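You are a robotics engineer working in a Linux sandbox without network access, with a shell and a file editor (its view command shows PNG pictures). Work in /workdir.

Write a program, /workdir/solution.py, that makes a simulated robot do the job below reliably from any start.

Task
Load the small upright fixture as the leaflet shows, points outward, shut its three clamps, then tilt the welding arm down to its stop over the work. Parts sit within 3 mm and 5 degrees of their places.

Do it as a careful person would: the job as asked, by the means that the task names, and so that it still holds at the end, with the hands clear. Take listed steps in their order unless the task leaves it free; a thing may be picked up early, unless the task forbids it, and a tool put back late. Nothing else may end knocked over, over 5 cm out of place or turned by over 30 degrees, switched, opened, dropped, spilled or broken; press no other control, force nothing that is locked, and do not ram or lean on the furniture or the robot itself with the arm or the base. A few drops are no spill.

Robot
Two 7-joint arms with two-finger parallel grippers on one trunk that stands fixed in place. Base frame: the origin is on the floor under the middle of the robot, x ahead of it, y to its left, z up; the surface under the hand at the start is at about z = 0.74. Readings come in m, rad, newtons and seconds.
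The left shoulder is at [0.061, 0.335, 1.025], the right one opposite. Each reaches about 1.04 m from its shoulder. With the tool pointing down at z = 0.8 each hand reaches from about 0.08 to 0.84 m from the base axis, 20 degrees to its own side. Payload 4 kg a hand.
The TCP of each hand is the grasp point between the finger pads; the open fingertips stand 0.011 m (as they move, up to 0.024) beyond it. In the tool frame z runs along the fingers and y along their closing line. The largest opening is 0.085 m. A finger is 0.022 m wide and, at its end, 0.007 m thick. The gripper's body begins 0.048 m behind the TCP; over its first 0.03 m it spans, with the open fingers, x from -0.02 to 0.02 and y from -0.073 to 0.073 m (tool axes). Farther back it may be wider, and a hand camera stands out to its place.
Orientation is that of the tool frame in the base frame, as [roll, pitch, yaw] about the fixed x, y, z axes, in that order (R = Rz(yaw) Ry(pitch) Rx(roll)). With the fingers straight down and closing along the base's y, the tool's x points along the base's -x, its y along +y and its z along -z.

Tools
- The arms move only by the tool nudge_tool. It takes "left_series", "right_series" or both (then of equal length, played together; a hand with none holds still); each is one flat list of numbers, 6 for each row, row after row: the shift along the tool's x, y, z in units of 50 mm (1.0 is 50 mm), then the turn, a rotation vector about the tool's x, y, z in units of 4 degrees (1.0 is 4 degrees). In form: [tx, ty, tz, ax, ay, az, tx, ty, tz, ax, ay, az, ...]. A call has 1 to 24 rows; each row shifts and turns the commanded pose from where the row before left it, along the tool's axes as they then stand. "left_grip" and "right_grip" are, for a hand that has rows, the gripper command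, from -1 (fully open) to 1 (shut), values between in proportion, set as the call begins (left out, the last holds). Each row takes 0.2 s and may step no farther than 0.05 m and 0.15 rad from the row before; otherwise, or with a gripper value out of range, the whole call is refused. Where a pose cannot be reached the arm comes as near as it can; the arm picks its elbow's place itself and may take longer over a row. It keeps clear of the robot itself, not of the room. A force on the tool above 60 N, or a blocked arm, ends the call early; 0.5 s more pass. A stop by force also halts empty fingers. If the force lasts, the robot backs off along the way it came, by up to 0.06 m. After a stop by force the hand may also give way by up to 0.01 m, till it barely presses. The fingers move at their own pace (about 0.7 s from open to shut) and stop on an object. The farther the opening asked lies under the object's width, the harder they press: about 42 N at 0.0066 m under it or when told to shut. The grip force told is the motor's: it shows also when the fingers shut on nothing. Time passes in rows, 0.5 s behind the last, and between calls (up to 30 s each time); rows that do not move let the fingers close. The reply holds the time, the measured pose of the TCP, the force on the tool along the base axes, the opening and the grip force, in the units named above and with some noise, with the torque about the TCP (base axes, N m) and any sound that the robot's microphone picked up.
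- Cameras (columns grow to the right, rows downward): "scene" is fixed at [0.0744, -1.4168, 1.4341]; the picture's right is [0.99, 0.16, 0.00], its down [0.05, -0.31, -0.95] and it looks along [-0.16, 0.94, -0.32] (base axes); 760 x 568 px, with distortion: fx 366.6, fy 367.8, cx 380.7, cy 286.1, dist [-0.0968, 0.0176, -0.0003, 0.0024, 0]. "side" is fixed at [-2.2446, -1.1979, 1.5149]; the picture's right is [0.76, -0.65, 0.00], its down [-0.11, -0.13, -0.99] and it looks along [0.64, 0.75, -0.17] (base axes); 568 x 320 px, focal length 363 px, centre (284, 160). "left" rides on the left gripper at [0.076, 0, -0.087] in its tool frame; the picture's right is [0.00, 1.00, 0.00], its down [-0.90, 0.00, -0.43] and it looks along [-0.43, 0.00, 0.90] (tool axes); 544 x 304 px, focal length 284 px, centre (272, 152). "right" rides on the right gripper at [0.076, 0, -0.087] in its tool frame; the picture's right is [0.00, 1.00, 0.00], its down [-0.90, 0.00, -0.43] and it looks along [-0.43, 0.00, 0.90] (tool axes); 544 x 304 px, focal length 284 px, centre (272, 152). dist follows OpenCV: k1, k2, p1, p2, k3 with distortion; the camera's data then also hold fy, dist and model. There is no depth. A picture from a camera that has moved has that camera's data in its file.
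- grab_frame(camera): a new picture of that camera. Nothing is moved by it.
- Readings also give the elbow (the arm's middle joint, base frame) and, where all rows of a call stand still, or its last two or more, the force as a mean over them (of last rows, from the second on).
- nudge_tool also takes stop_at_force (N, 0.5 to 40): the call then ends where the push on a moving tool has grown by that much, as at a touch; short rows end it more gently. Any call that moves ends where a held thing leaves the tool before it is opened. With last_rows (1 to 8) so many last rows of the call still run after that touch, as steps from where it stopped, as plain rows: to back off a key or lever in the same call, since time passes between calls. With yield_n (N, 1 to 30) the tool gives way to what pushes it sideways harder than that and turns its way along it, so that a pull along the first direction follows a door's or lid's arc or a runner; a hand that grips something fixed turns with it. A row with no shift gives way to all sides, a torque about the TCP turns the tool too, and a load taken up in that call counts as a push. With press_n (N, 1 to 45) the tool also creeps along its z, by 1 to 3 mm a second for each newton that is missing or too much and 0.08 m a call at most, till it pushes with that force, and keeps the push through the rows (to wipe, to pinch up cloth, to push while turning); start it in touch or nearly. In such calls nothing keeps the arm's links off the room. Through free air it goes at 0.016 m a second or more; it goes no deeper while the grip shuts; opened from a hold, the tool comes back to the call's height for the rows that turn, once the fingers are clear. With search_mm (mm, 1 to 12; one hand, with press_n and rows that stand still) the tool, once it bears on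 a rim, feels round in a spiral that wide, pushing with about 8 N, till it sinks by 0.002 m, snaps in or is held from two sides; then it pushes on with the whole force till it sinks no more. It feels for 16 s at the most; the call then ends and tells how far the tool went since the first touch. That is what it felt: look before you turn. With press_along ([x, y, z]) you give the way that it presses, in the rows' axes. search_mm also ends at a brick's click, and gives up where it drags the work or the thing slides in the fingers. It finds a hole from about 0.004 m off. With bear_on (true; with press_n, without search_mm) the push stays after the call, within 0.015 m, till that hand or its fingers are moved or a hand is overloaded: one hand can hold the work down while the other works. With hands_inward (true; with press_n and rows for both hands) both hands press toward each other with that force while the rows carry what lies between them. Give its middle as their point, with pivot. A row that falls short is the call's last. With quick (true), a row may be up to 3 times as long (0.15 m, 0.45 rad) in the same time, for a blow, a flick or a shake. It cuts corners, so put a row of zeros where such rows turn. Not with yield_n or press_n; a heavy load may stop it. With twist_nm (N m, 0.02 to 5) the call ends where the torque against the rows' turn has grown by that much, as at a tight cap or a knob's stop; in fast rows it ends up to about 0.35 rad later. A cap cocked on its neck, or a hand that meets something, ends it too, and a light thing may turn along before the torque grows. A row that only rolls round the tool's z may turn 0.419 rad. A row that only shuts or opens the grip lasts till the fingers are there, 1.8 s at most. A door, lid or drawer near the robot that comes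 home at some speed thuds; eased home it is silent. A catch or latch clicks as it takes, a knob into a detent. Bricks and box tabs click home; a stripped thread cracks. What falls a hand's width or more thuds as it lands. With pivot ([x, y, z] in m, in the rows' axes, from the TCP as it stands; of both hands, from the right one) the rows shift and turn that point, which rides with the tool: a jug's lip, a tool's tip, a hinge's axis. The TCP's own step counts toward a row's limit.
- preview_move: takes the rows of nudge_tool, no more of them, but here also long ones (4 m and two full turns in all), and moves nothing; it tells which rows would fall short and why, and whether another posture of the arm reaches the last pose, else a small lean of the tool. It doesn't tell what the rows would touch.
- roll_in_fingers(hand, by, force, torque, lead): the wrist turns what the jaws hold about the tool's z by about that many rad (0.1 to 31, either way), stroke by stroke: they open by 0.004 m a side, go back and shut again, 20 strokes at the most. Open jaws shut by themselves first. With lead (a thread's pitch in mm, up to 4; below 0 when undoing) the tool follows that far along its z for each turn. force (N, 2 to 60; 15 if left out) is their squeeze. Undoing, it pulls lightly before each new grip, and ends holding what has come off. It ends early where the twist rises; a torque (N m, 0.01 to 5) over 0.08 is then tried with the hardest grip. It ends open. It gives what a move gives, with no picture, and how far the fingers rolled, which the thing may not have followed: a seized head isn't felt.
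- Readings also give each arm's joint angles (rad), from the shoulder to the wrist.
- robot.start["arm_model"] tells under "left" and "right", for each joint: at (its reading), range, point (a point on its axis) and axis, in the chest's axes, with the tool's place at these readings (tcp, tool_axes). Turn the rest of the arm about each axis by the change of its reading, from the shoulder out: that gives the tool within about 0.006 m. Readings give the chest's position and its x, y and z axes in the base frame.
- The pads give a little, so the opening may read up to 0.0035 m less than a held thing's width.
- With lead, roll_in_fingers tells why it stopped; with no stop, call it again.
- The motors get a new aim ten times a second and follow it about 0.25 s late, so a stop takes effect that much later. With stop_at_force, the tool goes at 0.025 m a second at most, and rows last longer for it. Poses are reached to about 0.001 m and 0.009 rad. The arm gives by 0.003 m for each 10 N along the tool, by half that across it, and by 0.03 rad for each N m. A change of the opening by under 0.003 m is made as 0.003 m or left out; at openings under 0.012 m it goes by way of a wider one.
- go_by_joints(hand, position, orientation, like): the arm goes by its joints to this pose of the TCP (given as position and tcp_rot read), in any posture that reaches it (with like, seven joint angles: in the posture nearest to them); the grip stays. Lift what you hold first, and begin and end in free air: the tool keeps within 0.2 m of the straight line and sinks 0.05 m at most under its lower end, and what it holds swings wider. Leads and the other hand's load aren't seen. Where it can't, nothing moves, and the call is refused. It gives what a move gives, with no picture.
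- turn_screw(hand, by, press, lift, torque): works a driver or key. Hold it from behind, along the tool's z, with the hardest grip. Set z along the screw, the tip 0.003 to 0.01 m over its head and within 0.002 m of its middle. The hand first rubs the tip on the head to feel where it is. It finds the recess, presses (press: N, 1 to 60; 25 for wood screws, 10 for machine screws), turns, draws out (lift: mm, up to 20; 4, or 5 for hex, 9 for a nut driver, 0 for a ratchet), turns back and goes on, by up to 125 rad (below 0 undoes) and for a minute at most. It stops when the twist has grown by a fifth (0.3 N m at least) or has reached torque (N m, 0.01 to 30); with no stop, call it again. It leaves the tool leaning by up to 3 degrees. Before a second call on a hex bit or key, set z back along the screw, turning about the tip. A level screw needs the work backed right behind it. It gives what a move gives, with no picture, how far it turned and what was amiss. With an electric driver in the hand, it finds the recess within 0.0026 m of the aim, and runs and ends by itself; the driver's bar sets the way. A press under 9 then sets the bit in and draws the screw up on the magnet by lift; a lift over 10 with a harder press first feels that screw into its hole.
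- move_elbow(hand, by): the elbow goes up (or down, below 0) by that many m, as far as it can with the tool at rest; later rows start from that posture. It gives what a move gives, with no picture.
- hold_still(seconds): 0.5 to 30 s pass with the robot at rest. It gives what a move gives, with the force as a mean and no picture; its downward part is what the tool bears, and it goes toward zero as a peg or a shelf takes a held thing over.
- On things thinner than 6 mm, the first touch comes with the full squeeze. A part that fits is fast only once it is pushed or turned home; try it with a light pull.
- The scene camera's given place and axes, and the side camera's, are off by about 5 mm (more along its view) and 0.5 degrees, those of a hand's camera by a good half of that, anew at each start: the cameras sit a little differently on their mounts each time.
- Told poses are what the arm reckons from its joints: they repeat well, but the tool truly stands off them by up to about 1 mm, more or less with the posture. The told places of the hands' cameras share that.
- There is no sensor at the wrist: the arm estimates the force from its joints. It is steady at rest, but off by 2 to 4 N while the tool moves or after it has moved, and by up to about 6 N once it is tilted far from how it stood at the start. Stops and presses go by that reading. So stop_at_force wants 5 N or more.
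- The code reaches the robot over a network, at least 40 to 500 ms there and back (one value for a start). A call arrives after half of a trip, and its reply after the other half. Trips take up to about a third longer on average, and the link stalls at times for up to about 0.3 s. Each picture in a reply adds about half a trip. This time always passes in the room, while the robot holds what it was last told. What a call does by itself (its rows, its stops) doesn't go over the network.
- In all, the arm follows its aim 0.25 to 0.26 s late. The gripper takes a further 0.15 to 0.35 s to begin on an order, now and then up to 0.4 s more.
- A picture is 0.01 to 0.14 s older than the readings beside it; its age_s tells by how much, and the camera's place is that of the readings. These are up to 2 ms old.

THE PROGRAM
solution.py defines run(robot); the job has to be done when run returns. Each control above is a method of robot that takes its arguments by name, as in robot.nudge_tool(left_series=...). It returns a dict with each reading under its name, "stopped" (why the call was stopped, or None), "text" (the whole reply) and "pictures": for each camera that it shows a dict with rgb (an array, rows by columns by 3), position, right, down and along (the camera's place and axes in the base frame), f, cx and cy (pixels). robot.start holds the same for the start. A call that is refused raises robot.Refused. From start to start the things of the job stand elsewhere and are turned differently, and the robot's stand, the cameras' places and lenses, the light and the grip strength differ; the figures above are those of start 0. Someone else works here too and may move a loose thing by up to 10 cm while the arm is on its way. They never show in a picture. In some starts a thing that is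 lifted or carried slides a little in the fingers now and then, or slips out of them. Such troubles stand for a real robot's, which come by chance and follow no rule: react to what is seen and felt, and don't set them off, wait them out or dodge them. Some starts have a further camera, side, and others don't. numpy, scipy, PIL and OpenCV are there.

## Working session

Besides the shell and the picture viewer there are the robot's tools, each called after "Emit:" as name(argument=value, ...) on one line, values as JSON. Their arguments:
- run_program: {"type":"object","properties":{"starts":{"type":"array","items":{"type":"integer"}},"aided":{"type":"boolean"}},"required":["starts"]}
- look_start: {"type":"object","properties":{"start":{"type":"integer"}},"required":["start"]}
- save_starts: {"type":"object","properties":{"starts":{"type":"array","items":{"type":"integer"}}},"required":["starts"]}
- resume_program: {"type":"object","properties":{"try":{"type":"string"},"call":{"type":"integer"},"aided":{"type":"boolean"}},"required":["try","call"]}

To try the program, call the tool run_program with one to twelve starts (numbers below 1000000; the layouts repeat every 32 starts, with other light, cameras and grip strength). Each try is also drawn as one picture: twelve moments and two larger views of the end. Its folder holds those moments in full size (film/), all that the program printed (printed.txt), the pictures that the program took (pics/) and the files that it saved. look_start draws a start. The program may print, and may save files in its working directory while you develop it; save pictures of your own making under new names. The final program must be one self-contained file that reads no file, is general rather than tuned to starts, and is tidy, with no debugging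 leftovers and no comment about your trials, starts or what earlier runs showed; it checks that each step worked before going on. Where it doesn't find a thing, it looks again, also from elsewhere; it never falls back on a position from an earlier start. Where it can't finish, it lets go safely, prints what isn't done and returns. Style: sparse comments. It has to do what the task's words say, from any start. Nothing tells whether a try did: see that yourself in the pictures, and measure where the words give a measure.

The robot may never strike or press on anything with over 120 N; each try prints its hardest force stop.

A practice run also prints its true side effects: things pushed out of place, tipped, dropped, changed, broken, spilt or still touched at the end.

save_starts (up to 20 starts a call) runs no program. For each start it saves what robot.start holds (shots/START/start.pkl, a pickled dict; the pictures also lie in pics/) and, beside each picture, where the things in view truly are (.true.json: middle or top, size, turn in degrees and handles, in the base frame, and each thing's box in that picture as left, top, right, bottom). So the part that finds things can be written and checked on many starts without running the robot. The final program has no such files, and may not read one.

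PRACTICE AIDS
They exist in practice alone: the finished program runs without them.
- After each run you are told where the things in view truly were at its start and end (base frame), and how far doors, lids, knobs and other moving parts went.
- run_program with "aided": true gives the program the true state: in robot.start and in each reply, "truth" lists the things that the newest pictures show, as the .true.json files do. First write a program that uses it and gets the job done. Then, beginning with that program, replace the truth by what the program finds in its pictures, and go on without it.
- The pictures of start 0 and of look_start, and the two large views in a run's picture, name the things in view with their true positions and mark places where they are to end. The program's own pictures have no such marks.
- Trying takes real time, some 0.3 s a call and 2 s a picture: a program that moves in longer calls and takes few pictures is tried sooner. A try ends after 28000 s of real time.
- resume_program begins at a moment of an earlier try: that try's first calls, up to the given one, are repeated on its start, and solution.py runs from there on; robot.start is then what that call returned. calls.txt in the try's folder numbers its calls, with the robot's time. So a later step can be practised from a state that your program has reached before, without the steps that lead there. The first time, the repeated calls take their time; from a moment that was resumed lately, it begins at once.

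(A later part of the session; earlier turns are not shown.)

```bash
cd /workdir; cat dev/src/30_arm.py dev/src/50_plan.py
```

```text
# ---------------------------------------------------------------- the arms

STAND = np.array([box(-45, 45, -45, 45, 740, 1700), box(-160, 150, -450, 450, 640, 745)]
                 + both([box(10, 110, 285, 385, 740, 1000)]))


class Chain:
    """An arm's kinematics in the robot's base frame; joint angles are in rad."""

    def __init__(self, start, name):
        model, chest = start['arm_model'][name], np.array(start['chest position'])
        self.home, self.range = np.array(model['at']), np.array(model['range'])
        self.points, self.axes = (np.array(model['point']) + chest) * 1000, unit(np.array(model['axis']))
        self.tool = frame(Rotation.from_matrix(np.transpose(model['tool_axes'])).as_matrix(),
                          (model['tcp'] + chest) * 1000)
        self.skew = np.array([np.cross(np.eye(3), axis) for axis in self.axes])
        self.straight, points, axes = (a[0] for a in self.forward(np.zeros((1, 7))))
        self.signs = np.sign(np.where(np.arange(7) % 2, axes[:, 1], axes[:, 2]))
        self.shoulder = points[1]
        self.lengths = np.diff(np.r_[points[1::2, 2], self.straight[2, 3]])

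    def forward(self, q):
        """Tool poses, joint points and joint axes for rows of joint angles."""
        d = (q - self.home)[..., None, None]
        links = np.tile(np.eye(4), q.shape + (1, 1))
        links[..., :3, :3] += np.sin(d) * self.skew + (1 - np.cos(d)) * (self.skew @ self.skew)
        links[..., :3, 3] = self.points - (links[..., :3, :3] @ self.points[..., None])[..., 0]
        for k in range(1, 7):
            links[:, k] = links[:, k - 1] @ links[:, k]
        points = (links[..., :3, :3] @ self.points[..., None])[..., 0] + links[..., :3, 3]
        return links[:, 6] @ self.tool, points, (links[..., :3, :3] @ self.axes[..., None])[..., 0]

    def follow(self, q, poses):
        """Joint paths of least motion from each posture in q through the poses, and their worst misses."""
        paths, worst = [], np.zeros(len(q))
        for pose in poses:
            for _ in range(3):
                tool, points, axes = self.forward(q)
                jacobian = np.concatenate([np.cross(axes, tool[:, None, :3, 3] - points) / 1000, axes], 2)
                spin = np.cross(tool[:, :3, :3], pose[:3, :3], axisa=1, axisb=0).sum(1) / 2
                miss = np.c_[(pose[:3, 3] - tool[:, :3, 3]) / 1000, spin]
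                square = jacobian.transpose(0, 2, 1) @ jacobian + 1e-5 * np.eye(6)
                q = q + (jacobian @ np.linalg.solve(square, miss[..., None]))[..., 0]
            paths.append(q)
            worst = np.maximum(worst, norm(miss, axis=1))
        return np.stack(paths, 1), worst

    def span(self, poses):
        """Distances from the shoulder to the wrist."""
        return norm(poses[..., :3, 3] - self.lengths[2] * poses[..., :3, 2] - self.shoulder, axis=-1)

    def postures(self, pose):
        """Postures with the elbow up that come close to a pose."""
        def euler(m):
            a, b = np.arctan2(m[1, 2], m[0, 2]), np.arccos(np.clip(m[2, 2], -1, 1))
            c = np.arctan2(m[2, 1], -m[2, 0])
            return (a, b, c), (a + np.pi, -b, c + np.pi)

        upper, fore, hand = self.lengths
        wrist = pose[:3, 3] - hand * pose[:3, 2] - self.shoulder
        span, way = min(norm(wrist), upper + fore - 1), unit(wrist)
        bend = np.arccos(np.clip((span ** 2 - upper ** 2 - fore ** 2) / (2 * upper * fore), -1, 1))
        lift = np.arctan2(fore * np.sin(bend), upper + fore * np.cos(bend))
        up, found = unit((0, 0, 1) - way * way[2]), []
        for swivel in np.radians(np.arange(-72, 73, 18)):
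            z = np.cos(lift) * way + np.sin(lift) * (np.cos(swivel) * up + np.sin(swivel) * np.cross(way, up))
            x = unit(way - z * (way @ z))
            axes = np.c_[x, np.cross(z, x), z]
            rest = (axes @ turn(y=np.degrees(bend))[:3, :3]).T @ pose[:3, :3] @ self.straight[:3, :3].T
            found += [np.r_[a, bend, b] * self.signs for a in euler(axes) for b in euler(rest)]
        q = (np.array(found) + np.pi) % (2 * np.pi) - np.pi
        return q[self.margin(q) > 0.04]

    def margin(self, q):
        return np.minimum(q - self.range[:, 0], self.range[:, 1] - q).min(-1)


class Arm:
    """One arm with its gripper and camera. 'told' poses are in the robot's frame, 'base' maps them to the world."""

    def __init__(self, robot, name, readings):
        self.robot, self.name, self.readings = robot, name, readings
        self.side = 1 if name == 'left' else -1
        self.chain = Chain(robot.start, name)
        self.base = self.mean_base = shift(-500, 0, -740)
        self.aim = self.told
        self.mount = inv(self.told) @ camera_pose(robot.start['pictures'][name])
        self.lens, self.wood = np.zeros(7), None
        self.calibrated = self.parked = False
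        self.load = self.hold = None

    def read(self, key):
        return np.array(self.readings[f'{self.name}_{key}'], float)

    @property
    def told(self):
        return frame(Rotation.from_euler('xyz', self.read('tcp_rot')).as_matrix(), self.read('position') * 1000)

    @property
    def tool(self):
        return self.base @ self.told

    @property
    def joints(self):
        return self.read('joint angles')

    @property
    def width(self):
        return float(self.read('opening') * 1000)

    @property
    def force(self):
        return self.base[:3, :3] @ self.read('wrist_force')

    def boxes(self):
        hand = hand_boxes(round(self.width))
        return hand if self.load is None else np.concatenate([hand, self.hold @ self.load.kind.boxes])

    def links(self, q):
        """Tool poses and the boxes of upper arm and forearm, in the world."""
        tools, points, _ = self.chain.forward(q)
        shoulder, elbow, wrist = points[:, 1], points[:, 3], points[:, 5]
        links = np.stack([rod(shoulder + 0.3 * (elbow - shoulder), elbow + 45 * unit(elbow - shoulder), 50),
                          rod(elbow, wrist + 45 * unit(wrist - elbow), 48)], 1)
        return self.base @ tools, self.base @ links

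    def call(self, control, **arguments):
        try:
            reply = getattr(self.robot, control)(**arguments)
        except self.robot.Refused as refusal:
            raise Setback(f'{control} was refused: {refusal}')
        self.readings.update(reply)
        if self.load is not None:
            self.load.pose = self.tool @ self.hold
        log_call(self, control, arguments, reply)  # DEV
        return reply

    def play(self, poses, **options):
        """Sends told poses as rows; returns why the motion ended early, if it did."""
        for first in range(0, len(poses), 24):
            path = [self.aim, *poses[first:first + 24]]
            rows = [change(a, b) / (50, 50, 50, 4, 4, 4) for a, b in zip(path, path[1:])]
            reply = self.call('nudge_tool', **{self.name + '_series': np.ravel(rows).tolist()}, **options)
            distance, angle = apart(path[-1], self.told)
            trouble = reply['stopped'] or ('out of reach' if 'out of reach' in reply['text'] or distance > 20 else None)
            astray = (distance > 2.5 or angle > 1.2) and norm(self.force) < 7
            self.aim = self.told if trouble or astray else path[-1]
            if trouble:
                return trouble
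        return None

    def move(self, path, step=30., touch=None, trim=False):
        """Moves through world poses. touch: force that ends it; trim: makes up for the present tracking error."""
        self.parked = False
        to_told = (self.aim @ inv(self.told) if trim else np.eye(4)) @ inv(self.base)
        poses = [self.aim]
        for pose in path:
            poses += list(dense([poses[-1], to_told @ pose], step, min(7, 1 + step / 4))[1:])
            if touch is None:
                poses.append(poses[-1])
        return self.play(poses[1:], **({} if touch is None else {'stop_at_force': touch}))

    def go(self, path, **options):
        trouble = self.move(path, **options)
        self.mind_load()
        if trouble:
            raise Setback(trouble)

    def mind_load(self):
        if self.load is not None and self.width < self.load.kind.width - 6:
            part, self.load = self.load, None
            raise Lost(part, 'slipped out')

    def swing(self, q):
        self.parked = False
        pose = self.chain.forward(q[None])[0][0]
        reply = self.call('go_by_joints', hand=self.name, position=(pose[:3, 3] / 1000).tolist(), like=q.tolist(),
                          orientation=Rotation.from_matrix(pose[:3, :3]).as_euler('xyz').tolist())
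        self.aim = pose if apart(pose, self.told)[0] < 5 else self.told
        self.mind_load()
        if reply['stopped']:
            raise Setback(reply['stopped'])

    def grip(self, width):
        command = float(np.clip(1 - 2 * width / OPEN, -1, 1))
        self.call('nudge_tool', **{self.name + '_series': [0.] * 30, self.name + '_grip': command})

    def rest(self):
        self.call('hold_still', seconds=0.5)


def camera_pose(picture):
    axes = np.c_[picture['right'], picture['down'], picture['along']]
    return frame(Rotation.from_matrix(axes).as_matrix(), np.array(picture['position']) * 1000)
# ---------------------------------------------------------------- getting about

class Cell:
    """The two arms and what is in their way. One arm works at a time, the other waits at its side."""

    def __init__(self, robot):
        readings = dict(robot.start)
        self.robot = robot
        self.arms = [Arm(robot, name, readings) for name in ('right', 'left')]
        self.clamps, self.welder = clamp_levers(), welding_arm()
        self.parts, self.clutter = [], np.zeros((0, 4, 4))
        self.random = np.random.default_rng(0)

    def other(self, arm):
        return self.arms[arm is self.arms[0]]

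    def things(self, but=()):
        held = [arm.load for arm in self.arms]
        movable = [t for t in (*self.clamps, self.welder, *self.parts) if t not in but and t not in held]
        return np.concatenate([FIXTURE] + [thing.boxes() for thing in movable])

    def obstacles(self, but=()):
        return np.concatenate([self.things(but), LEAFLETS, self.clutter, [BENCH]])

    def robot_boxes(self, arm, planning=False):
        """The stand, and the other arm unless it is yet to make way."""
        other = self.other(arm)
        if planning and not other.parked:
            return arm.base @ STAND
        tools, links = other.links(other.joints[None])
        return np.concatenate([arm.base @ STAND, links[0], tools[0] @ other.boxes()])

    def strain(self, arm, q, poses, planning=False):
        """How awkward it is to follow dense poses from each posture in q; infinite where it cannot be done."""
        if not len(q):
            return np.zeros(0)
        paths, miss = arm.chain.follow(q, inv(arm.base) @ poses)
        margin = arm.chain.margin(paths).min(1)
        bend, flex = paths[..., 3].min(1), np.abs(paths[..., 5]).min(1)
        jerk = np.abs(np.diff(paths, axis=1, prepend=q[:, None])).max((1, 2))
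        cost = 6 * np.maximum(0, 0.35 - margin) + 4 * np.maximum(0, 0.6 - bend) + 2 * np.maximum(0, 0.3 - flex)
        cost[(miss > 0.004) | (margin < 0.05) | (bend < 0.3) | (jerk > 0.6)] = np.inf
        boxes = np.concatenate([self.obstacles(), self.robot_boxes(arm, planning)])
        for k in np.flatnonzero(np.isfinite(cost)):
            links = arm.links(paths[k, ::-2])[1]
            gap = gaps(links, boxes, 50).min()
            droop = (links[:, 1, 2, 2] / norm(links[:, 1, :3, 2], axis=1)).max()
            cost[k] += np.inf if gap < 10 else (50 - gap) / 40 + max(0, droop - 0.3)
        return cost

    @staticmethod
    def in_reach(arm, poses):
        span = arm.chain.span(inv(arm.base) @ poses)
        return (255 < span.min() and span.max() < 727
                and gaps(poses[:, None] @ hand_boxes(40), arm.base @ STAND, 15).min() >= 14)

    def postures(self, arm, path, planning=False):
        """Postures from which the arm can follow a path, the best first, with their costs."""
        poses = dense(path, 45, 10)
        if not self.in_reach(arm, poses):
            return []
        q = arm.chain.postures(inv(arm.base) @ poses[0])
        cost = self.strain(arm, q, poses, planning) + 0.08 * np.abs(q - arm.joints).sum(1)
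        cost += 0.6 * (np.abs(q[:, [0, 2]]) > 1.8).any(1) + 0.2 * np.abs(q[:, 2])
        return [(cost[k], q[k]) for k in np.argsort(cost) if np.isfinite(cost[k])]

    def routes(self, arm, start, goal, boxes, planning=False):
        """Ways for the hand's boxes from one pose to another, low and roomy ones first."""
        obstacles = np.concatenate([self.obstacles(), self.robot_boxes(arm, planning)])
        least = min(4, gaps(np.array([start, goal])[:, None] @ boxes, obstacles, 9).min() - 1)
        loaded = len(boxes) > len(hand_boxes(0))
        low = min(start[2, 3], goal[2, 3])

        def at(pose, z, x=None):
            return frame(pose[:3, :3], (pose[0, 3] if x is None else min(x, pose[0, 3]), pose[1, 3], max(z, pose[2, 3])))

        options = [[start, goal]]
        for z in low + np.array([0, 25, 60, 110, 170, 240, 320, 400]):
            if z <= max(low, 520):
                options.append([start, at(start, z), at(goal, z), goal])
                for x in (-85, -130):
                    options.append([start, at(start, z), at(start, z, x), at(goal, z, x), at(goal, z), goal])
                    options.append([start, at(start, 0, x), at(start, z, x), at(goal, z), goal])
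                    options.append([start, at(start, z), at(goal, z, x), at(goal, 0, x), goal])
        scored = []
        for option in options:
            route = [option[0]] + [b for a, b in zip(option, option[1:]) if np.abs(a - b).max() > 1e-3]
            length = sum(apart(a, b)[0] for a, b in zip(route, route[1:]))
            cost = length / 400 + 0.05 * len(route) + loaded * (max(p[2, 3] for p in route) - low) / 120
            scored.append((cost, route))
        found = []
        for cost, route in sorted(scored, key=lambda item: item[0]):
            if len(found) > 3 and cost > found[0][0]:
                break
            if gaps(dense(route, 60, 20)[:, None] @ boxes, obstacles, least + 1).min() < least:
                continue
            gap = gaps(dense(route, 10, 3)[:, None] @ boxes, obstacles, 22)
            if gap.min() >= least:
                found.append((cost + 0.25 * ((1 - gap / 22) ** 2).sum(), route))
                found.sort(key=lambda item: item[0])
        return [route for _, route in found]

    def drive(self, arm, route):
        """Follows a route, feeling its way wherever it runs close to something."""
        obstacles = self.obstacles()[:-1]
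        legs = [(b, gaps(dense([a, b], 10, 3)[:, None] @ arm.boxes(), obstacles, 12).min() < 10)
                for a, b in zip(route, route[1:]) if max(apart(a, b)) > 0.1]
        for tight, group in itertools.groupby(legs, key=lambda leg: leg[1]):
            path = [pose for pose, _ in group]
            if tight:
                arm.go(path, step=10, touch=16)
            else:
                arm.go(path, step=32 if arm.load is None else 20)

    def travel(self, arm, path, then=()):
        """Brings the tool to the start of a path, in a posture that can follow it and, if possible, 'then' too."""
        self.park(self.other(arm))
        self.arrive(arm, path, then)

    def arrive(self, arm, path, then=()):
        routes = self.routes(arm, arm.tool, path[0], arm.boxes())
        for ahead in ([*path, *then], path)[not len(then):]:
            postures = self.postures(arm, ahead)
            if not postures:
                continue
            for route in routes[:5]:
                if self.strain(arm, arm.joints[None], dense(route + list(ahead[1:]), 30, 7))[0] < postures[0][0] + 0.8:
                    return self.drive(arm, route)
            if self.change_posture(arm, ahead, postures):
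                return None
        raise NoWay('no way to the next pose')

    def exits(self, arm, q, pose, obstacles):
        """Ways from a pose, held in posture q, out into free air, and the postures at their ends; short ones first."""
        boxes = arm.boxes()
        least = min(4, gaps((pose @ boxes)[None], obstacles, 9)[0] - 1)
        margin = min(0.05, arm.chain.margin(q) - 0.02)
        links = min(10, gaps(arm.links(q[None])[1], obstacles, 15)[0] - 3)
        heap, seen, found = [(0, 0, 0, [pose], q)], set(), []
        while heap and len(seen) < 900:
            _, _, cost, way, q = heapq.heappop(heap)
            here = way[-1]
            if gaps((here @ boxes)[None], obstacles, 30)[0] >= 29 and all(apart(here, end)[0] > 70 for end in found):
                found.append(here)
                yield straightened(way), q
            steps = [shift(*d) for d in (*np.eye(3) * 25, *np.eye(3)[:2] * -25, here[:3, 2] * -25)]
            if here[2, 2] > -0.97:
                steps.append(about(here[:3, 3], turn(*10 * unit(np.cross(here[:3, 2], (0, 0, -1))))))
            for step in steps:
                poses = dense([here, step @ here], 7, 2.6)[1:]
                key = (*(poses[-1, :3, 3] / 15).round(), round(20 * poses[-1, 2, 2]))
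                gap = gaps(poses[:, None] @ boxes, obstacles, 30) if key not in seen else None
                if gap is None or gap.min() < least or not self.in_reach(arm, poses[-1:]):
                    continue
                seen.add(key)
                path, miss = arm.chain.follow(q[None], inv(arm.base) @ poses[1::2])
                end = path[:, -1]
                if miss[0] < 0.004 and arm.chain.margin(end)[0] > margin and gaps(arm.links(end)[1], obstacles, 15)[0] > links:
                    total = cost + 1 + 2 * np.mean((1 - gap / 30) ** 3)
                    heapq.heappush(heap, (total + (30 - gap[-1]) / 8, len(seen), total, way + [poses[-1]], end[0]))

    def change_posture(self, arm, path, postures):
        """Goes out into free air, swings the joints over to near the start of the path and comes in to it."""
        obstacles = np.concatenate([self.obstacles(), self.robot_boxes(arm)])
        ways_out = list(itertools.islice(self.exits(arm, arm.joints, arm.tool, obstacles), 3))
        for _, posture in postures[:5]:
            for way_in, goal in itertools.islice(self.exits(arm, posture, path[0], obstacles), 2):
                for way_out, q in ways_out:
                    stops = self.joint_path(arm, q, goal, obstacles)
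                    if stops is not None:
                        self.drive(arm, way_out)
                        for stop in stops:
                            arm.swing(stop)
                        self.drive(arm, way_in[::-1])
                        return True
        return False

    def joint_path(self, arm, start, goal, obstacles):
        """Stops along a free way in joint space: two random trees grow toward each other, then corners are cut."""
        def line(a, b, step):
            return np.linspace(a, b, 2 + int((np.abs(b - a) * (1, 1, 1, 1, 1, 1, 0.4)).max() / step))

        def clearance(q):
            tools, links = arm.links(q)
            ahead = 100 + (inv(arm.base) @ tools)[:, 0, 3]
            return np.minimum.reduce([gaps(tools[:, None] @ arm.boxes(), obstacles, 45), gaps(links, obstacles, 20) + 20, ahead])

        ends = np.array([start, goal])
        at_ends = clearance(ends) - 6

        def free(a, b):
            for q in (line(a, b, 0.3), line(a, b, 0.04)):
                needed = (at_ends + 30 * norm(q[:, None] - ends, axis=2)).min(1).clip(None, 35)
                if (clearance(q) < needed).any():
                    return False
            return True

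        trees, stops = [[[start]], [[goal]]], [start, goal] if free(start, goal) else None
        for attempt in range(0 if stops else 160):
            grown, other = trees[attempt % 2], trees[1 - attempt % 2]
            aim = start + self.random.random() * (goal - start) + self.random.normal(0, 0.25 + attempt / 200, 7)
            aim = np.clip(aim, arm.chain.range[:, 0] + 0.15, arm.chain.range[:, 1] - 0.15)
            branch = min(grown, key=lambda b: norm(b[-1] - aim))
            q = branch[-1] + (aim - branch[-1]) * min(1, 1.2 / norm(aim - branch[-1]))
            if free(branch[-1], q):
                grown.append(branch + [q])
                facing = min(other, key=lambda b: norm(b[-1] - q))
                if free(q, facing[-1]):
                    stops = (grown[-1] + facing[::-1])[::1 - 2 * (attempt % 2)]
                    break
        if stops is None:
            return None
        path = [start]
        while len(stops) > 1:
            stops = stops[next(k for k in range(len(stops) - 1, 0, -1) if k == 1 or free(stops[0], stops[k])):]
            path += list(line(path[-1], stops[0], 0.8)[1:])
        return path[1:]

    def park(self, arm):
        if not arm.parked:
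            self.arrive(arm, [arm.base @ shift(230, arm.side * 680, 1200) @ turn(z=arm.side * 35) @ DOWN])
            arm.parked = True
```

```bash
cd /workdir; cat dev/src/40_see.py dev/src/60_watch.py
```

```text
# ---------------------------------------------------------------- pictures

class View:
    """A hand camera's picture. 'nudge' corrects its place for the arm's error in this very posture."""

    def __init__(self, arm, picture):
        self.arm, self.told, self.nudge = arm, camera_pose(picture), np.zeros(6)
        self.focal, self.centre = picture['f'], np.array([picture['cx'], picture['cy']]) - 0.5
        self.width = round(arm.width)
        rgb = picture['rgb'].astype(np.float32)
        self.size = rgb.shape[1::-1]
        r, g, b = np.moveaxis(np.log(cv2.GaussianBlur(rgb, (0, 0), 0.8) + 6), 2, 0)
        self.warm, self.pink, self.light = r - b, r - 2 * g + b, g
        r, g, b = np.moveaxis(np.sqrt(rgb + 4), 2, 0) * 18
        self.channels = np.dstack([(r + g + b) / 3, r - b, g - (r + b) / 2])

    @property
    def pose(self):
        return self.arm.mean_base @ self.told @ twist(self.nudge) @ twist(self.arm.lens)

    def project(self, points, lens=None):
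        """Pixels of points given in the camera's frame."""
        zoom = 1 + (self.arm.lens if lens is None else lens)[6] / 100
        return points[..., :2] / np.maximum(points[..., 2:], 1) * self.focal * zoom + self.centre

    def hand_mask(self):
        return hand_mask(self.width, self.size, self.focal, tuple(self.arm.mount.round(2).ravel()))

    def cover(self, solids, grow=0):
        """The pixels that convex solids, given by their corners in the world, cover."""
        mask = np.zeros(self.size[::-1], np.uint8)
        to_camera = inv(self.pose)
        for corners in solids:
            points = carry(to_camera, corners)
            if points[:, 2].min() > 15:
                cv2.fillConvexPoly(mask, cv2.convexHull((self.project(points) * 16).astype(np.int32)), 1, shift=4)
        return cv2.dilate(mask, np.ones((2 * grow + 1, 2 * grow + 1))) > 0

    def flatten(self, image, grid, z):
        """An image laid onto the level plane at height z; zero where the picture doesn't reach."""
        points = carry(inv(self.pose), np.dstack([grid.points, np.full(grid.shape, z)]))
        pixels = self.project(points).clip(-9, 9999).astype(np.float32)
        return cv2.remap(image.astype(np.float32), pixels, None, cv2.INTER_LINEAR)

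    def colour(self, name):
        yellow = np.minimum((-self.pink - 0.25) / 0.25, (self.warm - 0.75) / 0.3)
        red = np.minimum((self.pink - 0.4) / 0.3, (self.warm - 0.55) / 0.3)
        orange = np.minimum((self.warm - 1.1) / 0.3, (0.75 - np.abs(self.pink)) / 0.2)
        return dict(yellow=yellow, red=red, orange=orange)[name].clip(0, 1) * ~self.hand_mask()

    def edge_samples(self, edges, pose, blockers, on_hand=False):
        """Points on the visible edges of a body at a pose in the world, and the edges' directions, in its frame."""
        to_camera = inv(self.pose) @ pose
        eye = inv(to_camera)[:3, 3]
        facing = np.einsum('eki,ei->ek', edges[:, 2:4], eye - edges[:, 0]) > 0
        shows = np.where(facing.all(1), edges[:, 4, 1], facing.any(1) * edges[:, 4, 0]) > 0
        ends = carry(to_camera, edges[:, :2])
        counts = (norm(np.diff(self.project(ends), axis=1)[:, 0], axis=1) / 6).clip(0, 90).astype(int)
        counts *= shows & (ends[..., 2].min(1) > 15)
        k = np.repeat(np.arange(len(edges)), counts)
        along = (np.arange(len(k)) - np.repeat(np.cumsum(counts) - counts, counts) + 0.5) / counts[k]
        points = edges[k, 0] + along[:, None] * (edges[k, 1] - edges[k, 0])
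        pixels = self.project(carry(to_camera, points)).round().astype(int)
        keep = ((pixels > 4) & (pixels < np.array(self.size) - 5)).all(1)
        if not on_hand:
            keep[keep] = ~self.hand_mask()[pixels[keep, 1], pixels[keep, 0]]
        if len(blockers):
            keep[keep] = ~hidden(carry(pose, points[keep]), self.pose[:3, 3], blockers)
        return points[keep], unit(edges[k, 1] - edges[k, 0])[keep]

    def edge_pixels(self, points, ways, reach, shade):
        """The picture's edges next to points in the camera's frame: their pixels, normals and weights."""
        pixels = self.project(points)
        tangents = unit(self.project(points + 0.1 * ways) - pixels)
        normals = tangents[:, ::-1] * (1, -1)
        across, along = np.arange(-reach - 1, reach + 1.01, 0.25), np.linspace(-2.4, 2.4, 5)
        at = pixels[:, None, None] + across[:, None, None] * normals[:, None, None] + along[:, None] * tangents[:, None, None]
        strip = cv2.remap(self.channels, at.reshape(len(at), -1, 2).astype(np.float32), None, cv2.INTER_CUBIC,
                          borderMode=cv2.BORDER_REPLICATE).reshape(*at.shape[:3], 3).mean(2)
        slope, across = norm((strip[:, 4:] - strip[:, :-4]) * (shade, 1, 1), axis=2), across[2:-2]
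        inner = slope[:, 1:-1]
        peaks = inner * ((inner >= slope[:, :-2]) & (inner > slope[:, 2:])) * np.exp(-1.2 * (across[1:-1] / reach) ** 2)
        best, rows = peaks.argmax(1) + 1, np.arange(len(at))
        a, b, c = (slope[rows, best + k] for k in (-1, 0, 1))
        offset = across[best] + (0.125 * (a - c) / np.minimum(a - 2 * b + c, -1e-6)).clip(-0.25, 0.25)
        return pixels + offset[:, None] * normals, normals, ((b - 2.5) / 9).clip(0, 1) * (peaks.max(1) > 0)


@lru_cache(None)
def hand_mask(width, size, focal, mount):
    mount = np.reshape(mount, (4, 4))
    u, v = np.meshgrid(*[(np.arange(0, n, 4) + 2 - n / 2) / focal for n in size])
    rays = carry(mount, 300 * np.stack([u.ravel(), v.ravel(), np.ones(u.size)], 1))
    mask = hidden(rays, mount[:3, 3], hand_boxes(width)[:12], -2.5).reshape(u.shape).astype(np.uint8)
    return cv2.dilate(cv2.resize(mask, size, interpolation=cv2.INTER_NEAREST), np.ones((7, 7))) > 0


class Grid:
    def __init__(self, x0, x1, y0, y1, cell):
        self.origin, self.cell = np.array([x0, y0], float), cell
        self.points = np.moveaxis(np.mgrid[x0:x1:cell, y0:y1:cell], 0, 2).astype(float)
        self.shape = self.points.shape[:2]

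    def index(self, points):
        cells = ((np.asarray(points)[..., :2] - self.origin) / self.cell).round().astype(int)
        return tuple(np.moveaxis(cells.clip(0, np.array(self.shape) - 1), -1, 0))


class Sighting:
    """A body in a view. place(x) gives its pose in the camera's frame and the lens data for the unknowns x."""

    def __init__(self, view, edges, place, blockers=(), shade=1., on_hand=False):
        self.view, self.edges, self.place = view, edges, place
        self.blockers, self.shade, self.on_hand = blockers, shade, on_hand
        self.count = self.support = 0

    def measure(self, x, reach):
        pose = self.place(x)[0]
        self.points, ways = self.view.edge_samples(self.edges, self.view.pose @ pose, self.blockers, self.on_hand)
        self.count = len(self.points)
        if self.count:
            self.found = self.view.edge_pixels(carry(pose, self.points), ways @ pose[:3, :3].T, reach, self.shade)

    def misses(self, x):
        pose, lens = self.place(x)
        return ((self.view.project(carry(pose, self.points), lens) - self.found[0]) * self.found[1]).sum(1)


def align(sightings, spread, reaches, x=None):
    """Fits the unknowns, which are expected within spread of zero, to the pictures' edges."""
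    spread = np.array(spread, float)
    x = np.zeros(len(spread)) if x is None else np.array(x, float)
    for reach in reaches:
        for sighting in sightings:
            sighting.measure(x, reach)
        seen = [s for s in sightings if s.count]
        if not seen:
            break
        weights = np.concatenate([s.found[2] for s in seen])
        miss = np.concatenate([s.misses(x) for s in seen])
        slopes = np.stack([np.concatenate([s.misses(x + 0.01 * e) for s in seen]) - miss for e in np.eye(len(x))], 1) / 0.01
        step = np.zeros(len(x))
        for softness in (0.5, 0.35, 0.25, 0.25):
            weighted = slopes.T * weights / (1 + ((miss + slopes @ step) / (softness * reach)) ** 2)
            step = -np.linalg.solve(weighted @ slopes + np.diag(spread ** -2), weighted @ miss + x / spread ** 2)
        x += step
        for s in seen:
            s.support = np.mean(np.minimum(2 * s.found[2], 1) * (np.abs(s.misses(x)) < 0.9))
    return x


def support(sightings):
    return sum(s.support * s.count for s in sightings) / max(1, sum(s.count for s in sightings))


def spot_fixture(views, levers):
    """The fixture's likeliest pose in the world as it is assumed so far, and its score from 0 to 1."""
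    grid, pad = Grid(-480, 560, -800, 800, 4), 45
    marks = [('yellow', carry(bar, (0, k, 0))[:2], 33, 1) for bar in BARS for k in (-0.6, 0, 0.6)]
    marks += [('yellow', (13, y), 84, 1) for y in (-20, 0, 20)] + [('yellow', (0, y), 33, -3) for y in (-NEST_Y, NEST_Y)]
    marks += [('yellow', (13, y), z, 1.5) for y in (-60, 60) for z in (140, 170)]
    marks += [('red', lever.grip(0)[:2], round(lever.grip(0)[2]), 4) for lever in levers] + [('orange', (125, 8), 293, 3)]
    layers = {}
    for colour, z in {(m[0], m[2]) for m in marks}:
        layer = np.max([view.flatten(view.colour(colour), grid, z) for view in views], 0)
        layers[colour, z] = cv2.GaussianBlur(cv2.dilate(layer, np.ones((3, 3))), (0, 0), 0.8)
    best = (-1, None)
    for yaw in range(-90, 91, 3):
        score = 0
        for colour, point, z, weight in marks:
            i, j = pad + (turn(z=yaw)[:2, :2] @ point / grid.cell).round().astype(int)
            score = score + weight * layers[colour, z][i:i - 2 * pad, j:j - 2 * pad]
        i, j = np.unravel_index(score.argmax(), score.shape)
        if score[i, j] > best[0]:
            best = (score[i, j], shift(*grid.points[i + pad, j + pad]) @ turn(z=yaw))
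    return best[1], best[0] / sum(m[3] for m in marks if m[3] > 0)
# ---------------------------------------------------------------- finding things

BENCH_GRID = Grid(-260, 460, -380, 500, 2)


class Watch(Cell):
    """Keeps the model of the cell in step with what the hand cameras show."""

    def __init__(self, robot):
        super().__init__(robot)
        self.views, self.free, self.arms_in_use = [], None, []

    def snap(self, arm):
        arm.rest()
        view = View(arm, arm.call('grab_frame', camera=arm.name)['pictures'][arm.name])
        keep_shot(self, view)  # DEV
        return view

    def blockers(self, but=None):
        loads = [arm.load.boxes() for arm in self.arms if arm.load not in (None, but)]
        return np.concatenate([self.things([but]), *loads])

    def calibrate(self, arm, views):
        """Fits the camera's seat on the gripper and the fixture's place to views of the fixture and the fingers."""
        base, lens, sightings = arm.mean_base, arm.lens, []

        def fixture(x, k):
            camera = twist(x) @ base @ views[k].told @ twist(x[13 + 6 * k:]) @ twist(lens + x[6:13])
            return inv(camera), lens + x[6:13]

        def pads(x):
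            return inv(arm.mount @ twist(lens + x[6:13])), lens + x[6:13]

        for k, view in enumerate(views):
            sightings.append(Sighting(view, FIXTURE_EDGES, lambda x, k=k: fixture(x, k), self.blockers()))
            if view.width > OPEN - 2:
                sightings.append(Sighting(view, PAD_EDGES, pads, on_hand=True))
        spread = [15, 15, 1.5, 0.08, 0.08, 3] + [3, 3, 3, 0.5, 0.5, 0.5, 0.7] + [0.3, 0.3, 0.3, 0.05, 0.05, 0.05] * len(views)
        x = align([s for s in sightings if not s.on_hand], spread, (7, 6, 5, 4, 3))
        x = align(sightings, spread, (5, 3, 2, 1.5, 1.5), x)
        quality = support([s for s in sightings if not s.on_hand])
        log('calibrate', arm.name, x[:6], x[6:13], [(s.count, round(s.support, 2)) for s in sightings])  # DEV
        if quality > 0.4:
            arm.base = arm.mean_base = twist(x) @ base
            arm.lens, arm.calibrated = lens + x[6:13], True
            for k, view in enumerate(views):
                view.nudge = x[13 + 6 * k:][:6]
            arm.wood = np.median([self.wood_colour(view) for view in views])
            if not self.other(arm).calibrated:
                self.other(arm).base = self.other(arm).mean_base = arm.base
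        return arm.calibrated

    def register(self, view):
        """Takes up the arm's small error in its present posture from the fixture's edges."""
        arm = view.arm
        sighting = Sighting(view, FIXTURE_EDGES, lambda x: (inv(arm.mean_base @ view.told @ twist(x) @ twist(arm.lens)), arm.lens),
                            self.blockers())
        x = align([sighting], (0.8, 0.8, 0.8, 0.12, 0.12, 0.12), (3, 2, 1.5))
        log('register', x, sighting.count, round(sighting.support, 2))  # DEV
        if sighting.count > 40 and sighting.support > 0.35:
            view.nudge = x
        arm.base = arm.mean_base @ view.told @ twist(view.nudge) @ inv(view.told)

    def open_pixels(self, view, but=None):
        """The pixels in which neither the hand nor the fixture or a part in it stands."""
        fixed = [t.boxes() for t in (*self.clamps, self.welder, *self.parts) if t is not but and getattr(t, 'slot', True)]
        return ~view.hand_mask() & ~view.cover([carry(b, CORNERS) for b in np.concatenate([FIXTURE, *fixed])], 2)

    def wood_colour(self, view):
        bench = view.cover([carry(shift(x, y), square(30, 0)) for x in range(-130, 200, 60) for y in range(-250, 320, 60)])
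        return np.percentile(view.warm[bench & self.open_pixels(view)], 60)

    def metal(self, view, but=None):
        """1 where a picture shows bare metal, -1 where it shows the bench, 0 where it cannot tell."""
        return ((view.arm.wood - 0.25 - view.warm) / 0.1).clip(-1, 1) * self.open_pixels(view, but)

    @staticmethod
    def outline_match(kind, pose, views, metal):
        """How well a lying part's top shows as metal with bench around it, 1 at best; its sides mirror the bench."""
        solids = [carry(pose, solid) for solid in kind.solids]
        top = solids[0][solids[0][:, 2] > solids[0][:, 2].max() - 1]
        inside = np.concatenate([e[view.cover([top])] for view, e in zip(views, metal)])
        around = np.concatenate([e[view.cover(solids, 4) & ~view.cover(solids, 1)] for view, e in zip(views, metal)])
        return (inside.sum() / max(np.count_nonzero(inside), 30) - around.sum() / max(np.count_nonzero(around), 30)) / 2

    def fit_part(self, part, pose, views, spread, reaches, shade=0.3):
        """Refines a part's pose; spread is along and about the world's axes at the part's middle."""
        middle = carry(pose, part.kind.middle)

        def moved(x):
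            return about(middle, twist(x)) @ pose

        def place(x, view):
            return inv(view.pose) @ moved(x), view.arm.lens

        own = pose @ part.kind.boxes[:len(part.kind.solids) * (len(part.kind.solids) > 1)]
        blockers = np.concatenate([self.blockers(part), own])
        sightings = [Sighting(view, part.kind.edges, lambda x, view=view: place(x, view), blockers, shade) for view in views]
        x = align(sightings, spread, reaches)
        return moved(x), support(sightings), sum(s.count for s in sightings)

    @staticmethod
    def hull(views, metal, height):
        """A map of the bench at some height: 1 where the views show metal, -1 where they show the bench."""
        layers = np.array([view.flatten(e, BENCH_GRID, height) for view, e in zip(views, metal)])
        return (layers.sum(0) / np.maximum((np.abs(layers) > 0.05).sum(0), 1)).astype(np.float32)

    @staticmethod
    def footprints(hull, length, width, count=6):
        """The best places for a rectangle of metal with bench around it."""
        cell, size = BENCH_GRID.cell, 580
        found = []
        for yaw in range(0, 90 if length == width else 180, 4):
            warp = cv2.getRotationMatrix2D((hull.shape[1] / 2, hull.shape[0] / 2), -yaw, 1)
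            warp[:, 2] += size / 2 - np.array(hull.shape[::-1]) / 2
            turned = cv2.warpAffine(hull, warp, (size, size))

            def total(image, margin):
                return cv2.boxFilter(image, -1, ((width + margin) // cell | 1, (length + margin) // cell | 1), normalize=False)

            known = (np.abs(turned) > 0.05).astype(np.float32)
            area = length * width / cell ** 2
            inside = total(turned, -3) / np.maximum(total(known, -3), 0.5 * area)
            around = (total(turned, 14) - total(turned, 2)) / np.maximum(total(known, 14) - total(known, 2), (length + width) * 1.5)
            score = (inside - around) / 2
            for i, j in np.argwhere((score > 0.62) & (score == cv2.dilate(score, np.ones((9, 9))))):
                column, row = cv2.invertAffineTransform(warp) @ (j, i, 1)
                found.append((score[i, j], BENCH_GRID.origin + cell * np.array([row, column]), yaw))
        best = []
        for score, place, yaw in sorted(found, key=lambda item: -item[0]):
            if len(best) < count and on_bench(place) and all(norm(place - pose[:2, 3]) > 30 for pose in best):
                best.append(shift(*place) @ turn(z=yaw))
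        return best

    def find_lying(self, views, kinds):
        """Parts of these kinds that the views show lying on the bench, the surest first."""
        metal, found = [self.metal(view) for view in views], []
        for kind in kinds:
            probe = Part(kind, np.eye(4))
            length, width, height = np.ptp(carry(kind.rests[0], kind.solids[0]), axis=0).round().astype(int)
            for place in self.footprints(self.hull(views, metal, height), length - 12 * (kind is UPRIGHT), width):
                poses = [place @ rest for rest in kind.rests]
                fits = [self.fit_part(probe, pose, views, (8, 8, 0.3, 0.2, 0.2, 5), (6, 4, 2.5, 1.5)) for pose in poses]
                rated = [(self.outline_match(kind, fit[0], views, metal), *fit) for fit in fits]
                match, pose, edges, count = max(rated, key=lambda r: r[0] + 0.3 * r[2])
                log('   cand', kind.name, pp(pose), [(round(r[0], 2), round(r[2], 2)) for r in rated], count)  # DEV
                if match > 0.7 and edges > 0.35 and count > 12:
                    found.append((match + 0.3 * edges, Part(kind, pose)))
        parts = []
        for _, part in sorted(found, key=lambda item: -item[0]):
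            if all(gaps(part.boxes()[None], other.boxes(), 1)[0] > -4 for other in parts):
                parts.append(part)
        return parts
```

```bash
cd /workdir; cat dev/src/65_look.py; cat dev/hook.py dev/truthutil.py dev/build.py
```

```text
    def look(self, arm, points, distance, heading=0., like=None, then=(), but=None, elevation=68):
        """A picture of some points from about a distance and a heading, or with the hand turned about as in 'like'."""
        points = np.atleast_2d(points)
        middle, blockers, obstacles = points.mean(0), self.blockers(but), self.obstacles()
        wanted = [] if like is None else [(like @ arm.mount)[:3, :3]]
        wanted += [(turn(z=heading + a) @ turn(y=e - 65) @ DOWN @ arm.mount)[:3, :3]
                   for a in range(0, 360, 30) for e in (elevation, elevation - 17, elevation + 17)]
        options = []
        for axes, far in itertools.product(wanted, (1, 1.25, 0.85, 1.6, 2)):
            camera = frame(axes, middle) @ turn(x=-7) @ shift(z=-distance * far)
            seen = carry(inv(camera), points)
            seen = (np.abs(seen[:, :2] / seen[:, 2:] - (0, -0.12)) < (0.85, 0.38)).all(1) & ~hidden(points, camera[:3, 3], blockers)
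            cost = apart(frame(axes), frame(wanted[0]))[1] / 90 + 2 * abs(far - 1) + 5 * (1 - seen.mean())
            options.append((cost, camera @ inv(arm.mount)))
        options.sort(key=lambda option: option[0])
        hand = arm.boxes() if arm.load else hand_boxes(round(OPEN))
        tools = (tool for _, tool in options if gaps((tool @ hand)[None], obstacles, 25)[0] >= 24
                 and self.postures(arm, [tool], planning=True))
        for tool in itertools.islice(tools, 3):
            try:
                self.travel(arm, [tool], then)
            except NoWay:
                continue
            if arm.load is None and arm.width < OPEN - 3:
                arm.grip(OPEN)
            view = self.snap(arm)
            if arm.calibrated:
                self.register(view)
            return view
        raise NoWay('no place to look from')

    def look_with_either(self, points, distance, **options):
        """The same with the working hand or, if that cannot get there, with the other."""
        first, second = sorted(self.arms, key=lambda arm: arm.parked)
        try:
            return self.look(first, points, distance, **options)
        except NoWay:
            return self.look(second, points, distance, **options)

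    def find_fixture(self):
        views = [View(arm, self.robot.start['pictures'][arm.name]) for arm in self.arms]
        pose, score = spot_fixture(views, self.clamps)
        for yaw, arm in itertools.product((0, 30, -30), self.arms):
            if score > 0.65:
                break
            arm.move([arm.base @ shift(*arm.told[:2, 3], 1230) @ turn(z=yaw) @ DOWN])
            views.append(self.snap(arm))
            pose, score = spot_fixture(views, self.clamps)
        if score < 0.45:
            raise Setback('the fixture was not found')
        for arm in self.arms:
            arm.base = arm.mean_base = inv(pose) @ arm.base
        for arm in self.arms[::-1]:
            own = [view for view in views if view.arm is arm]
            for k, (x, y, heading) in enumerate(((0, 60, 15), (60, 150, 75), (0, 0, 0), (0, 40, 40))):
                if not arm.calibrated:
                    with suppress(NoWay):
                        own.append(self.look(arm, (x, arm.side * y, 30), 440, -arm.side * heading))
                    if k:
                        self.calibrate(arm, own)
            self.views += own * arm.calibrated
        self.arms_in_use = [arm for arm in self.arms if arm.calibrated]
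        if not self.arms_in_use:
            raise Setback('the fixture could not be made out')

    def map_bench(self):
        """Marks where the bench is bare and what else than the parts stands on it."""
        odd = []
        for view in self.views:
            known = self.open_pixels(view) & ~view.cover([carry(b, CORNERS) for p in self.parts for b in p.boxes()], 3)
            odd.append(np.where(np.abs(view.warm - view.arm.wood - 0.07) > 0.33, 1., -1.) * known)
        self.free = on_bench(BENCH_GRID.points) & (self.hull(self.views, odd, 0) < -0.5)
        for part in self.parts:
            self.free |= np.abs(carry(inv(part.pose), np.dstack([BENCH_GRID.points, np.full(BENCH_GRID.shape, part.middle[2])]))
                                - part.kind.middle).__lt__(np.ptp(part.kind.points, axis=0) / 2 + 25).all(2)
        tops = ((self.hull(self.views, odd, 18) > 0.4) & on_bench(BENCH_GRID.points)).astype(np.uint8)
        boxes = [box(-200, 250, 480, 900, 0, 100)]
        for outline in cv2.findContours(cv2.morphologyEx(tops, cv2.MORPH_OPEN, np.ones((6, 6))), cv2.RETR_EXTERNAL,
                                        cv2.CHAIN_APPROX_SIMPLE)[0]:
            centre, (a, b), yaw = cv2.minAreaRect(BENCH_GRID.points[outline[:, 0, 1], outline[:, 0, 0]].astype(np.float32))
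            boxes.append(shift(*centre) @ turn(z=yaw) @ box(-a / 2 - 2, a / 2 + 2, -b / 2 - 2, b / 2 + 2, 0, 25))
        self.clutter = np.array(boxes)
        log('clutter', [(b[:2, 3].round(), norm(b[:3, :2], axis=0).round()) for b in boxes[1:]])  # DEV

    def survey(self, wanted, near=None):
        """Looks the bench over until the wanted kinds of part have turned up in the wanted numbers."""
        stops = [] if near is None else [(*near[:2], 0), (*near[:2], 70 * np.sign(-near[1]))]
        stops += [(-90, -90, 0), (-90, 110, 0), (110, -150, 90), (110, 260, -70), (150, -60, 150), (260, 280, 0),
                  (150, 120, -140), (-90, 0, 80), (-90, 0, -80), (280, -150, 60), (-60, 300, 0), (-60, -220, 0)]
        stops = stops[:3]  # DEV
        for stop in [None] + stops:
            if stop is not None:
                with suppress(NoWay):
                    self.views.append(self.look_with_either((*stop[:2], 0), 400, heading=stop[2]))
            if not self.views:
                continue
            kept = [part for part in self.parts if part.slot or part.sure]
            self.parts = list(kept)
            for part in self.find_lying(self.views, set(wanted)):
                fits = all(gaps(part.boxes()[None], other.boxes(), 1)[0] > -4 for other in kept)
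                if fits and sum(p.kind is part.kind for p in self.parts) < wanted.count(part.kind):
                    self.parts.append(part)
            if all(sum(p.kind is kind for p in self.parts) >= wanted.count(kind) for kind in wanted):
                break
        if self.free is None:
            self.map_bench()
        for part in self.parts:  # DEV
            log('part', part.kind.name, pp(part.pose), log_truth(self, part))  # DEV

    def inspect(self, arm, part, like, then):
        """Takes a good look at a loose part before the hand closes in on it."""
        points = carry(part.pose, np.unique(part.kind.points.round(-1), axis=0) * 0.9 + 0.1 * part.kind.middle)
        self.tag = 'inspect ' + part.kind.name  # DEV
        view = self.look(arm, points, 170 + 0.6 * np.ptp(points, axis=0).max(), like=like, then=then, but=part)
        self.refit(part, [view], (4, 4, 0.3, 0.3, 0.3, 3), (6, 4, 2.5, 1.5))

    def refit(self, part, views, spread, reaches, shade=0.3):
        pose, edges, count = self.fit_part(part, part.pose, views, spread, reaches, shade)
        moved = change(part.pose, pose)  # DEV
        part.pose = pose
        log('refit', part.kind.name, moved, round(edges, 2), count, pp(pose), log_truth(self, part))  # DEV
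        if edges < 0.35 and count > 20:
            raise Lost(part)

    def confirm(self, arm, part):
        self.tag = 'confirm ' + part.kind.name  # DEV
        view = self.snap(arm)
        self.register(view)
        self.refit(part, [view], (1.5, 1.5, 0.4, 0.3, 0.3, 1), (4, 2.5, 1.5))

    def check_hold(self, arm):
        """Measures how the load sits in the fingers."""
        arm.mind_load()
        self.tag = 'hold ' + arm.load.kind.name  # DEV
        view, part = self.snap(arm), arm.load
        self.register(view)
        to_camera = inv(arm.mount @ twist(arm.lens))

        def moved(x):
            return about((0, 0, 12), twist(x)) @ hold

        down, fits = unit(-arm.tool[2, :3] * (1, 0, 1)), []
        for slide in range(0, 25, 4):
            hold = shift(*down * slide) @ arm.hold
            own = arm.tool @ hold @ part.kind.boxes[:2 * (part.kind is FOOT)]
            sighting = Sighting(view, part.kind.edges, lambda x: (to_camera @ moved(x), arm.lens), own, 0.7)
            x = align([sighting], (1.5, 0.3, 1.5, 0.3, 1.5, 0.3), (5, 3, 2, 1.5))
            fits.append((sighting.support - 0.1 * bool(slide), moved(x), sighting.count))
        _, hold, count = max(fits, key=lambda fit: fit[0])
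        log('hold', change(arm.hold, hold), count, [round(f[0], 2) for f in fits])  # DEV
        arm.hold = hold
        part.pose = arm.tool @ arm.hold
        log('    ', log_truth(self, part))  # DEV

    def settle(self, arm, part, place):
        """Checks how a part stands after it was let go."""
        if part.kind is CROSS and place.name:
            part.pose = shift(part.middle[0] + 1.5, part.middle[1], place.pose[2, 3])
        self.tag = 'settle ' + part.kind.name  # DEV
        view = self.snap(arm)
        self.register(view)
        self.refit(part, [view], (2, 2, 1, 1, 1, 2), (5, 3, 2, 1.5), 0.7)
        part.sure = True
        if place.name:
            part.slot, place.part = place, part
import pickle as _pickle, time as _time
np.set_printoptions(precision=2, suppress=True, linewidth=200, legacy='1.25')
_LOG = [None]
_SHOTS = []
_T0 = _time.process_time()
_N = [0]
def log(*a):
    if _LOG[0] is None:
        _LOG[0] = open('log.txt', 'w')
    print(*a, file=_LOG[0], flush=True)
def pp(T):
    return '%s %s' % (np.round(T[:3, 3], 1), np.round(Rotation.from_matrix(T[:3, :3]).as_euler('xyz', degrees=True), 1))
def log_call(arm, control, arguments, reply):
    _N[0] += 1
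    extra = [l for l in reply['text'].split('\n') if l.strip() and not l.startswith(('left_', 'right_', 'time', 'chest', 'left joints', 'right joints', 'truth'))]
    a = {k: (len(v) // 6 if k.endswith('series') else v) for k, v in arguments.items() if k not in ('position', 'orientation', 'like')}
    if control == 'grab_frame':
        log('   #%d grab %s' % (_N[0], arm.name)); return
    log('   #%d t=%.0f cpu=%.0f %s %s -> %s w=%.1f F=%s' % (_N[0], reply.get('time', 0), _time.process_time() - _T0, control[:5], a, pp(arm.tool @ inv(DOWN)), arm.width, arm.force), (reply['stopped'] or '')[:90], load_err(arm), str(extra)[:300] if extra else '')
def keep_shot(cell, view):
    arm = view.arm
    _SHOTS.append(dict(hand=arm.name, pic=arm.readings['pictures'][arm.name], truth=arm.readings.get('truth'), tag=getattr(cell, 'tag', ''), call=_N[0],
        last={k: v for k, v in arm.readings.items() if k not in ('pictures', 'truth', 'arm_model')}, base=arm.mean_base, lens=arm.lens, wood=arm.wood,
        load=None if arm.load not in cell.parts else cell.parts.index(arm.load), hold=arm.hold, parts=[(p.kind.name, p.pose, p.slot is not None) for p in cell.parts],
        levers=[l.angle for l in (*cell.clamps, cell.welder)]))
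    log('   shot', len(_SHOTS) - 1, getattr(cell, 'tag', ''))
def save_shots(robot):
    _pickle.dump((robot.start, _SHOTS), open('shots.pkl', 'wb'))
def log_truth(cell, part):
    truth = cell.arms[0].readings.get('truth')
    if not truth: return ''
    e = truth_err(part, truth, truth_base(cell.robot.start['truth']))
    return 'ERR %s' % (None if e is None else np.round(e, 1))
def load_err(arm):
    truth = arm.readings.get('truth')
    if not truth or arm.load is None: return ''
    e = truth_err(arm.load, truth, truth_base(arm.robot.start['truth']))
    return 'LOAD %s' % (None if e is None else np.round(e, 1))
def truth_base(truth):
    T = {t['name']: t for t in truth}
    m, w = T['middle fixture clamp lever'], T['welding arm']
    yaw = np.degrees(np.arctan2(m['axis'][1], m['axis'][0])) - 90
    yaw = 15 * round(yaw / 15) if abs(yaw - 15 * round(yaw / 15)) < 1 else yaw
    R = turn(z=yaw)
    o = (np.array(m['pivot']) * 1000 - carry(R, (-74, 0, 87)) + np.array(w['pivot']) * 1000 - carry(R, (125, 8, 85))) / 2
    return inv(shift(*o) @ R)
def lever_now(cell):
    return {t['name'][:6]: t['now'] for t in cell.arms[0].readings.get('truth', []) if 'now' in t and 'plunger' not in t['name']}
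KINDS = {'spigot foot': FOOT, 'pointed upright': UPRIGHT, 'short cross tube': CROSS}
def truth_err(part, truth, B):
    c = [(norm(carry(B, np.array(t['centre']) * 1000) - part.middle), t) for t in truth if KINDS.get(t['name']) is part.kind]
    if not c: return None
    t = min(c, key=lambda i: i[0])[1]
    d = part.middle - carry(B, np.array(t['centre']) * 1000)
    P = inv(B) @ part.pose
    if part.kind is UPRIGHT and t['tilt'] > 45: a = (np.degrees(np.arctan2(P[1, 2], P[0, 2])) - t['yaw'] - 90 + 180) % 360 - 180
    elif part.kind is CROSS: a = (np.degrees(np.arctan2(P[1, 1], P[0, 1])) - t['yaw'] + 90) % 180 - 90
    else: a = (np.degrees(np.arctan2(P[1, 0], P[0, 0])) - t['yaw'] + 45) % 90 - 45
    return np.r_[d, a, t['tilt']]
import sys,glob,re
# build.py [final] [extra files...]
args=sys.argv[1:]; final='final' in args; extra=[a for a in args if a.endswith('.py') and not a.startswith('out=')]
out=[a[4:] for a in args if a.startswith('out=')]; out=out[0] if out else '/workdir/solution.py'
parts=[]
for f in sorted(glob.glob('/workdir/dev/src/*.py')):
    t=open(f).read().strip('\n')
    if t.startswith('    '): parts[-1]+='\n\n'+t
    else: parts.append(t)
if not final: parts.insert(1,open('/workdir/dev/hook.py').read().strip('\n'))
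if not final: extra.insert(0,'/workdir/dev/truthutil.py')
parts+=[open(f).read().strip('\n') for f in extra]
s='\n\n\n'.join(parts)+'\n'
if final: s=''.join(l for l in s.splitlines(True) if not l.rstrip().endswith('# DEV'))
open(out,'w').write(s); print(out,len(s.splitlines()),'lines')
```

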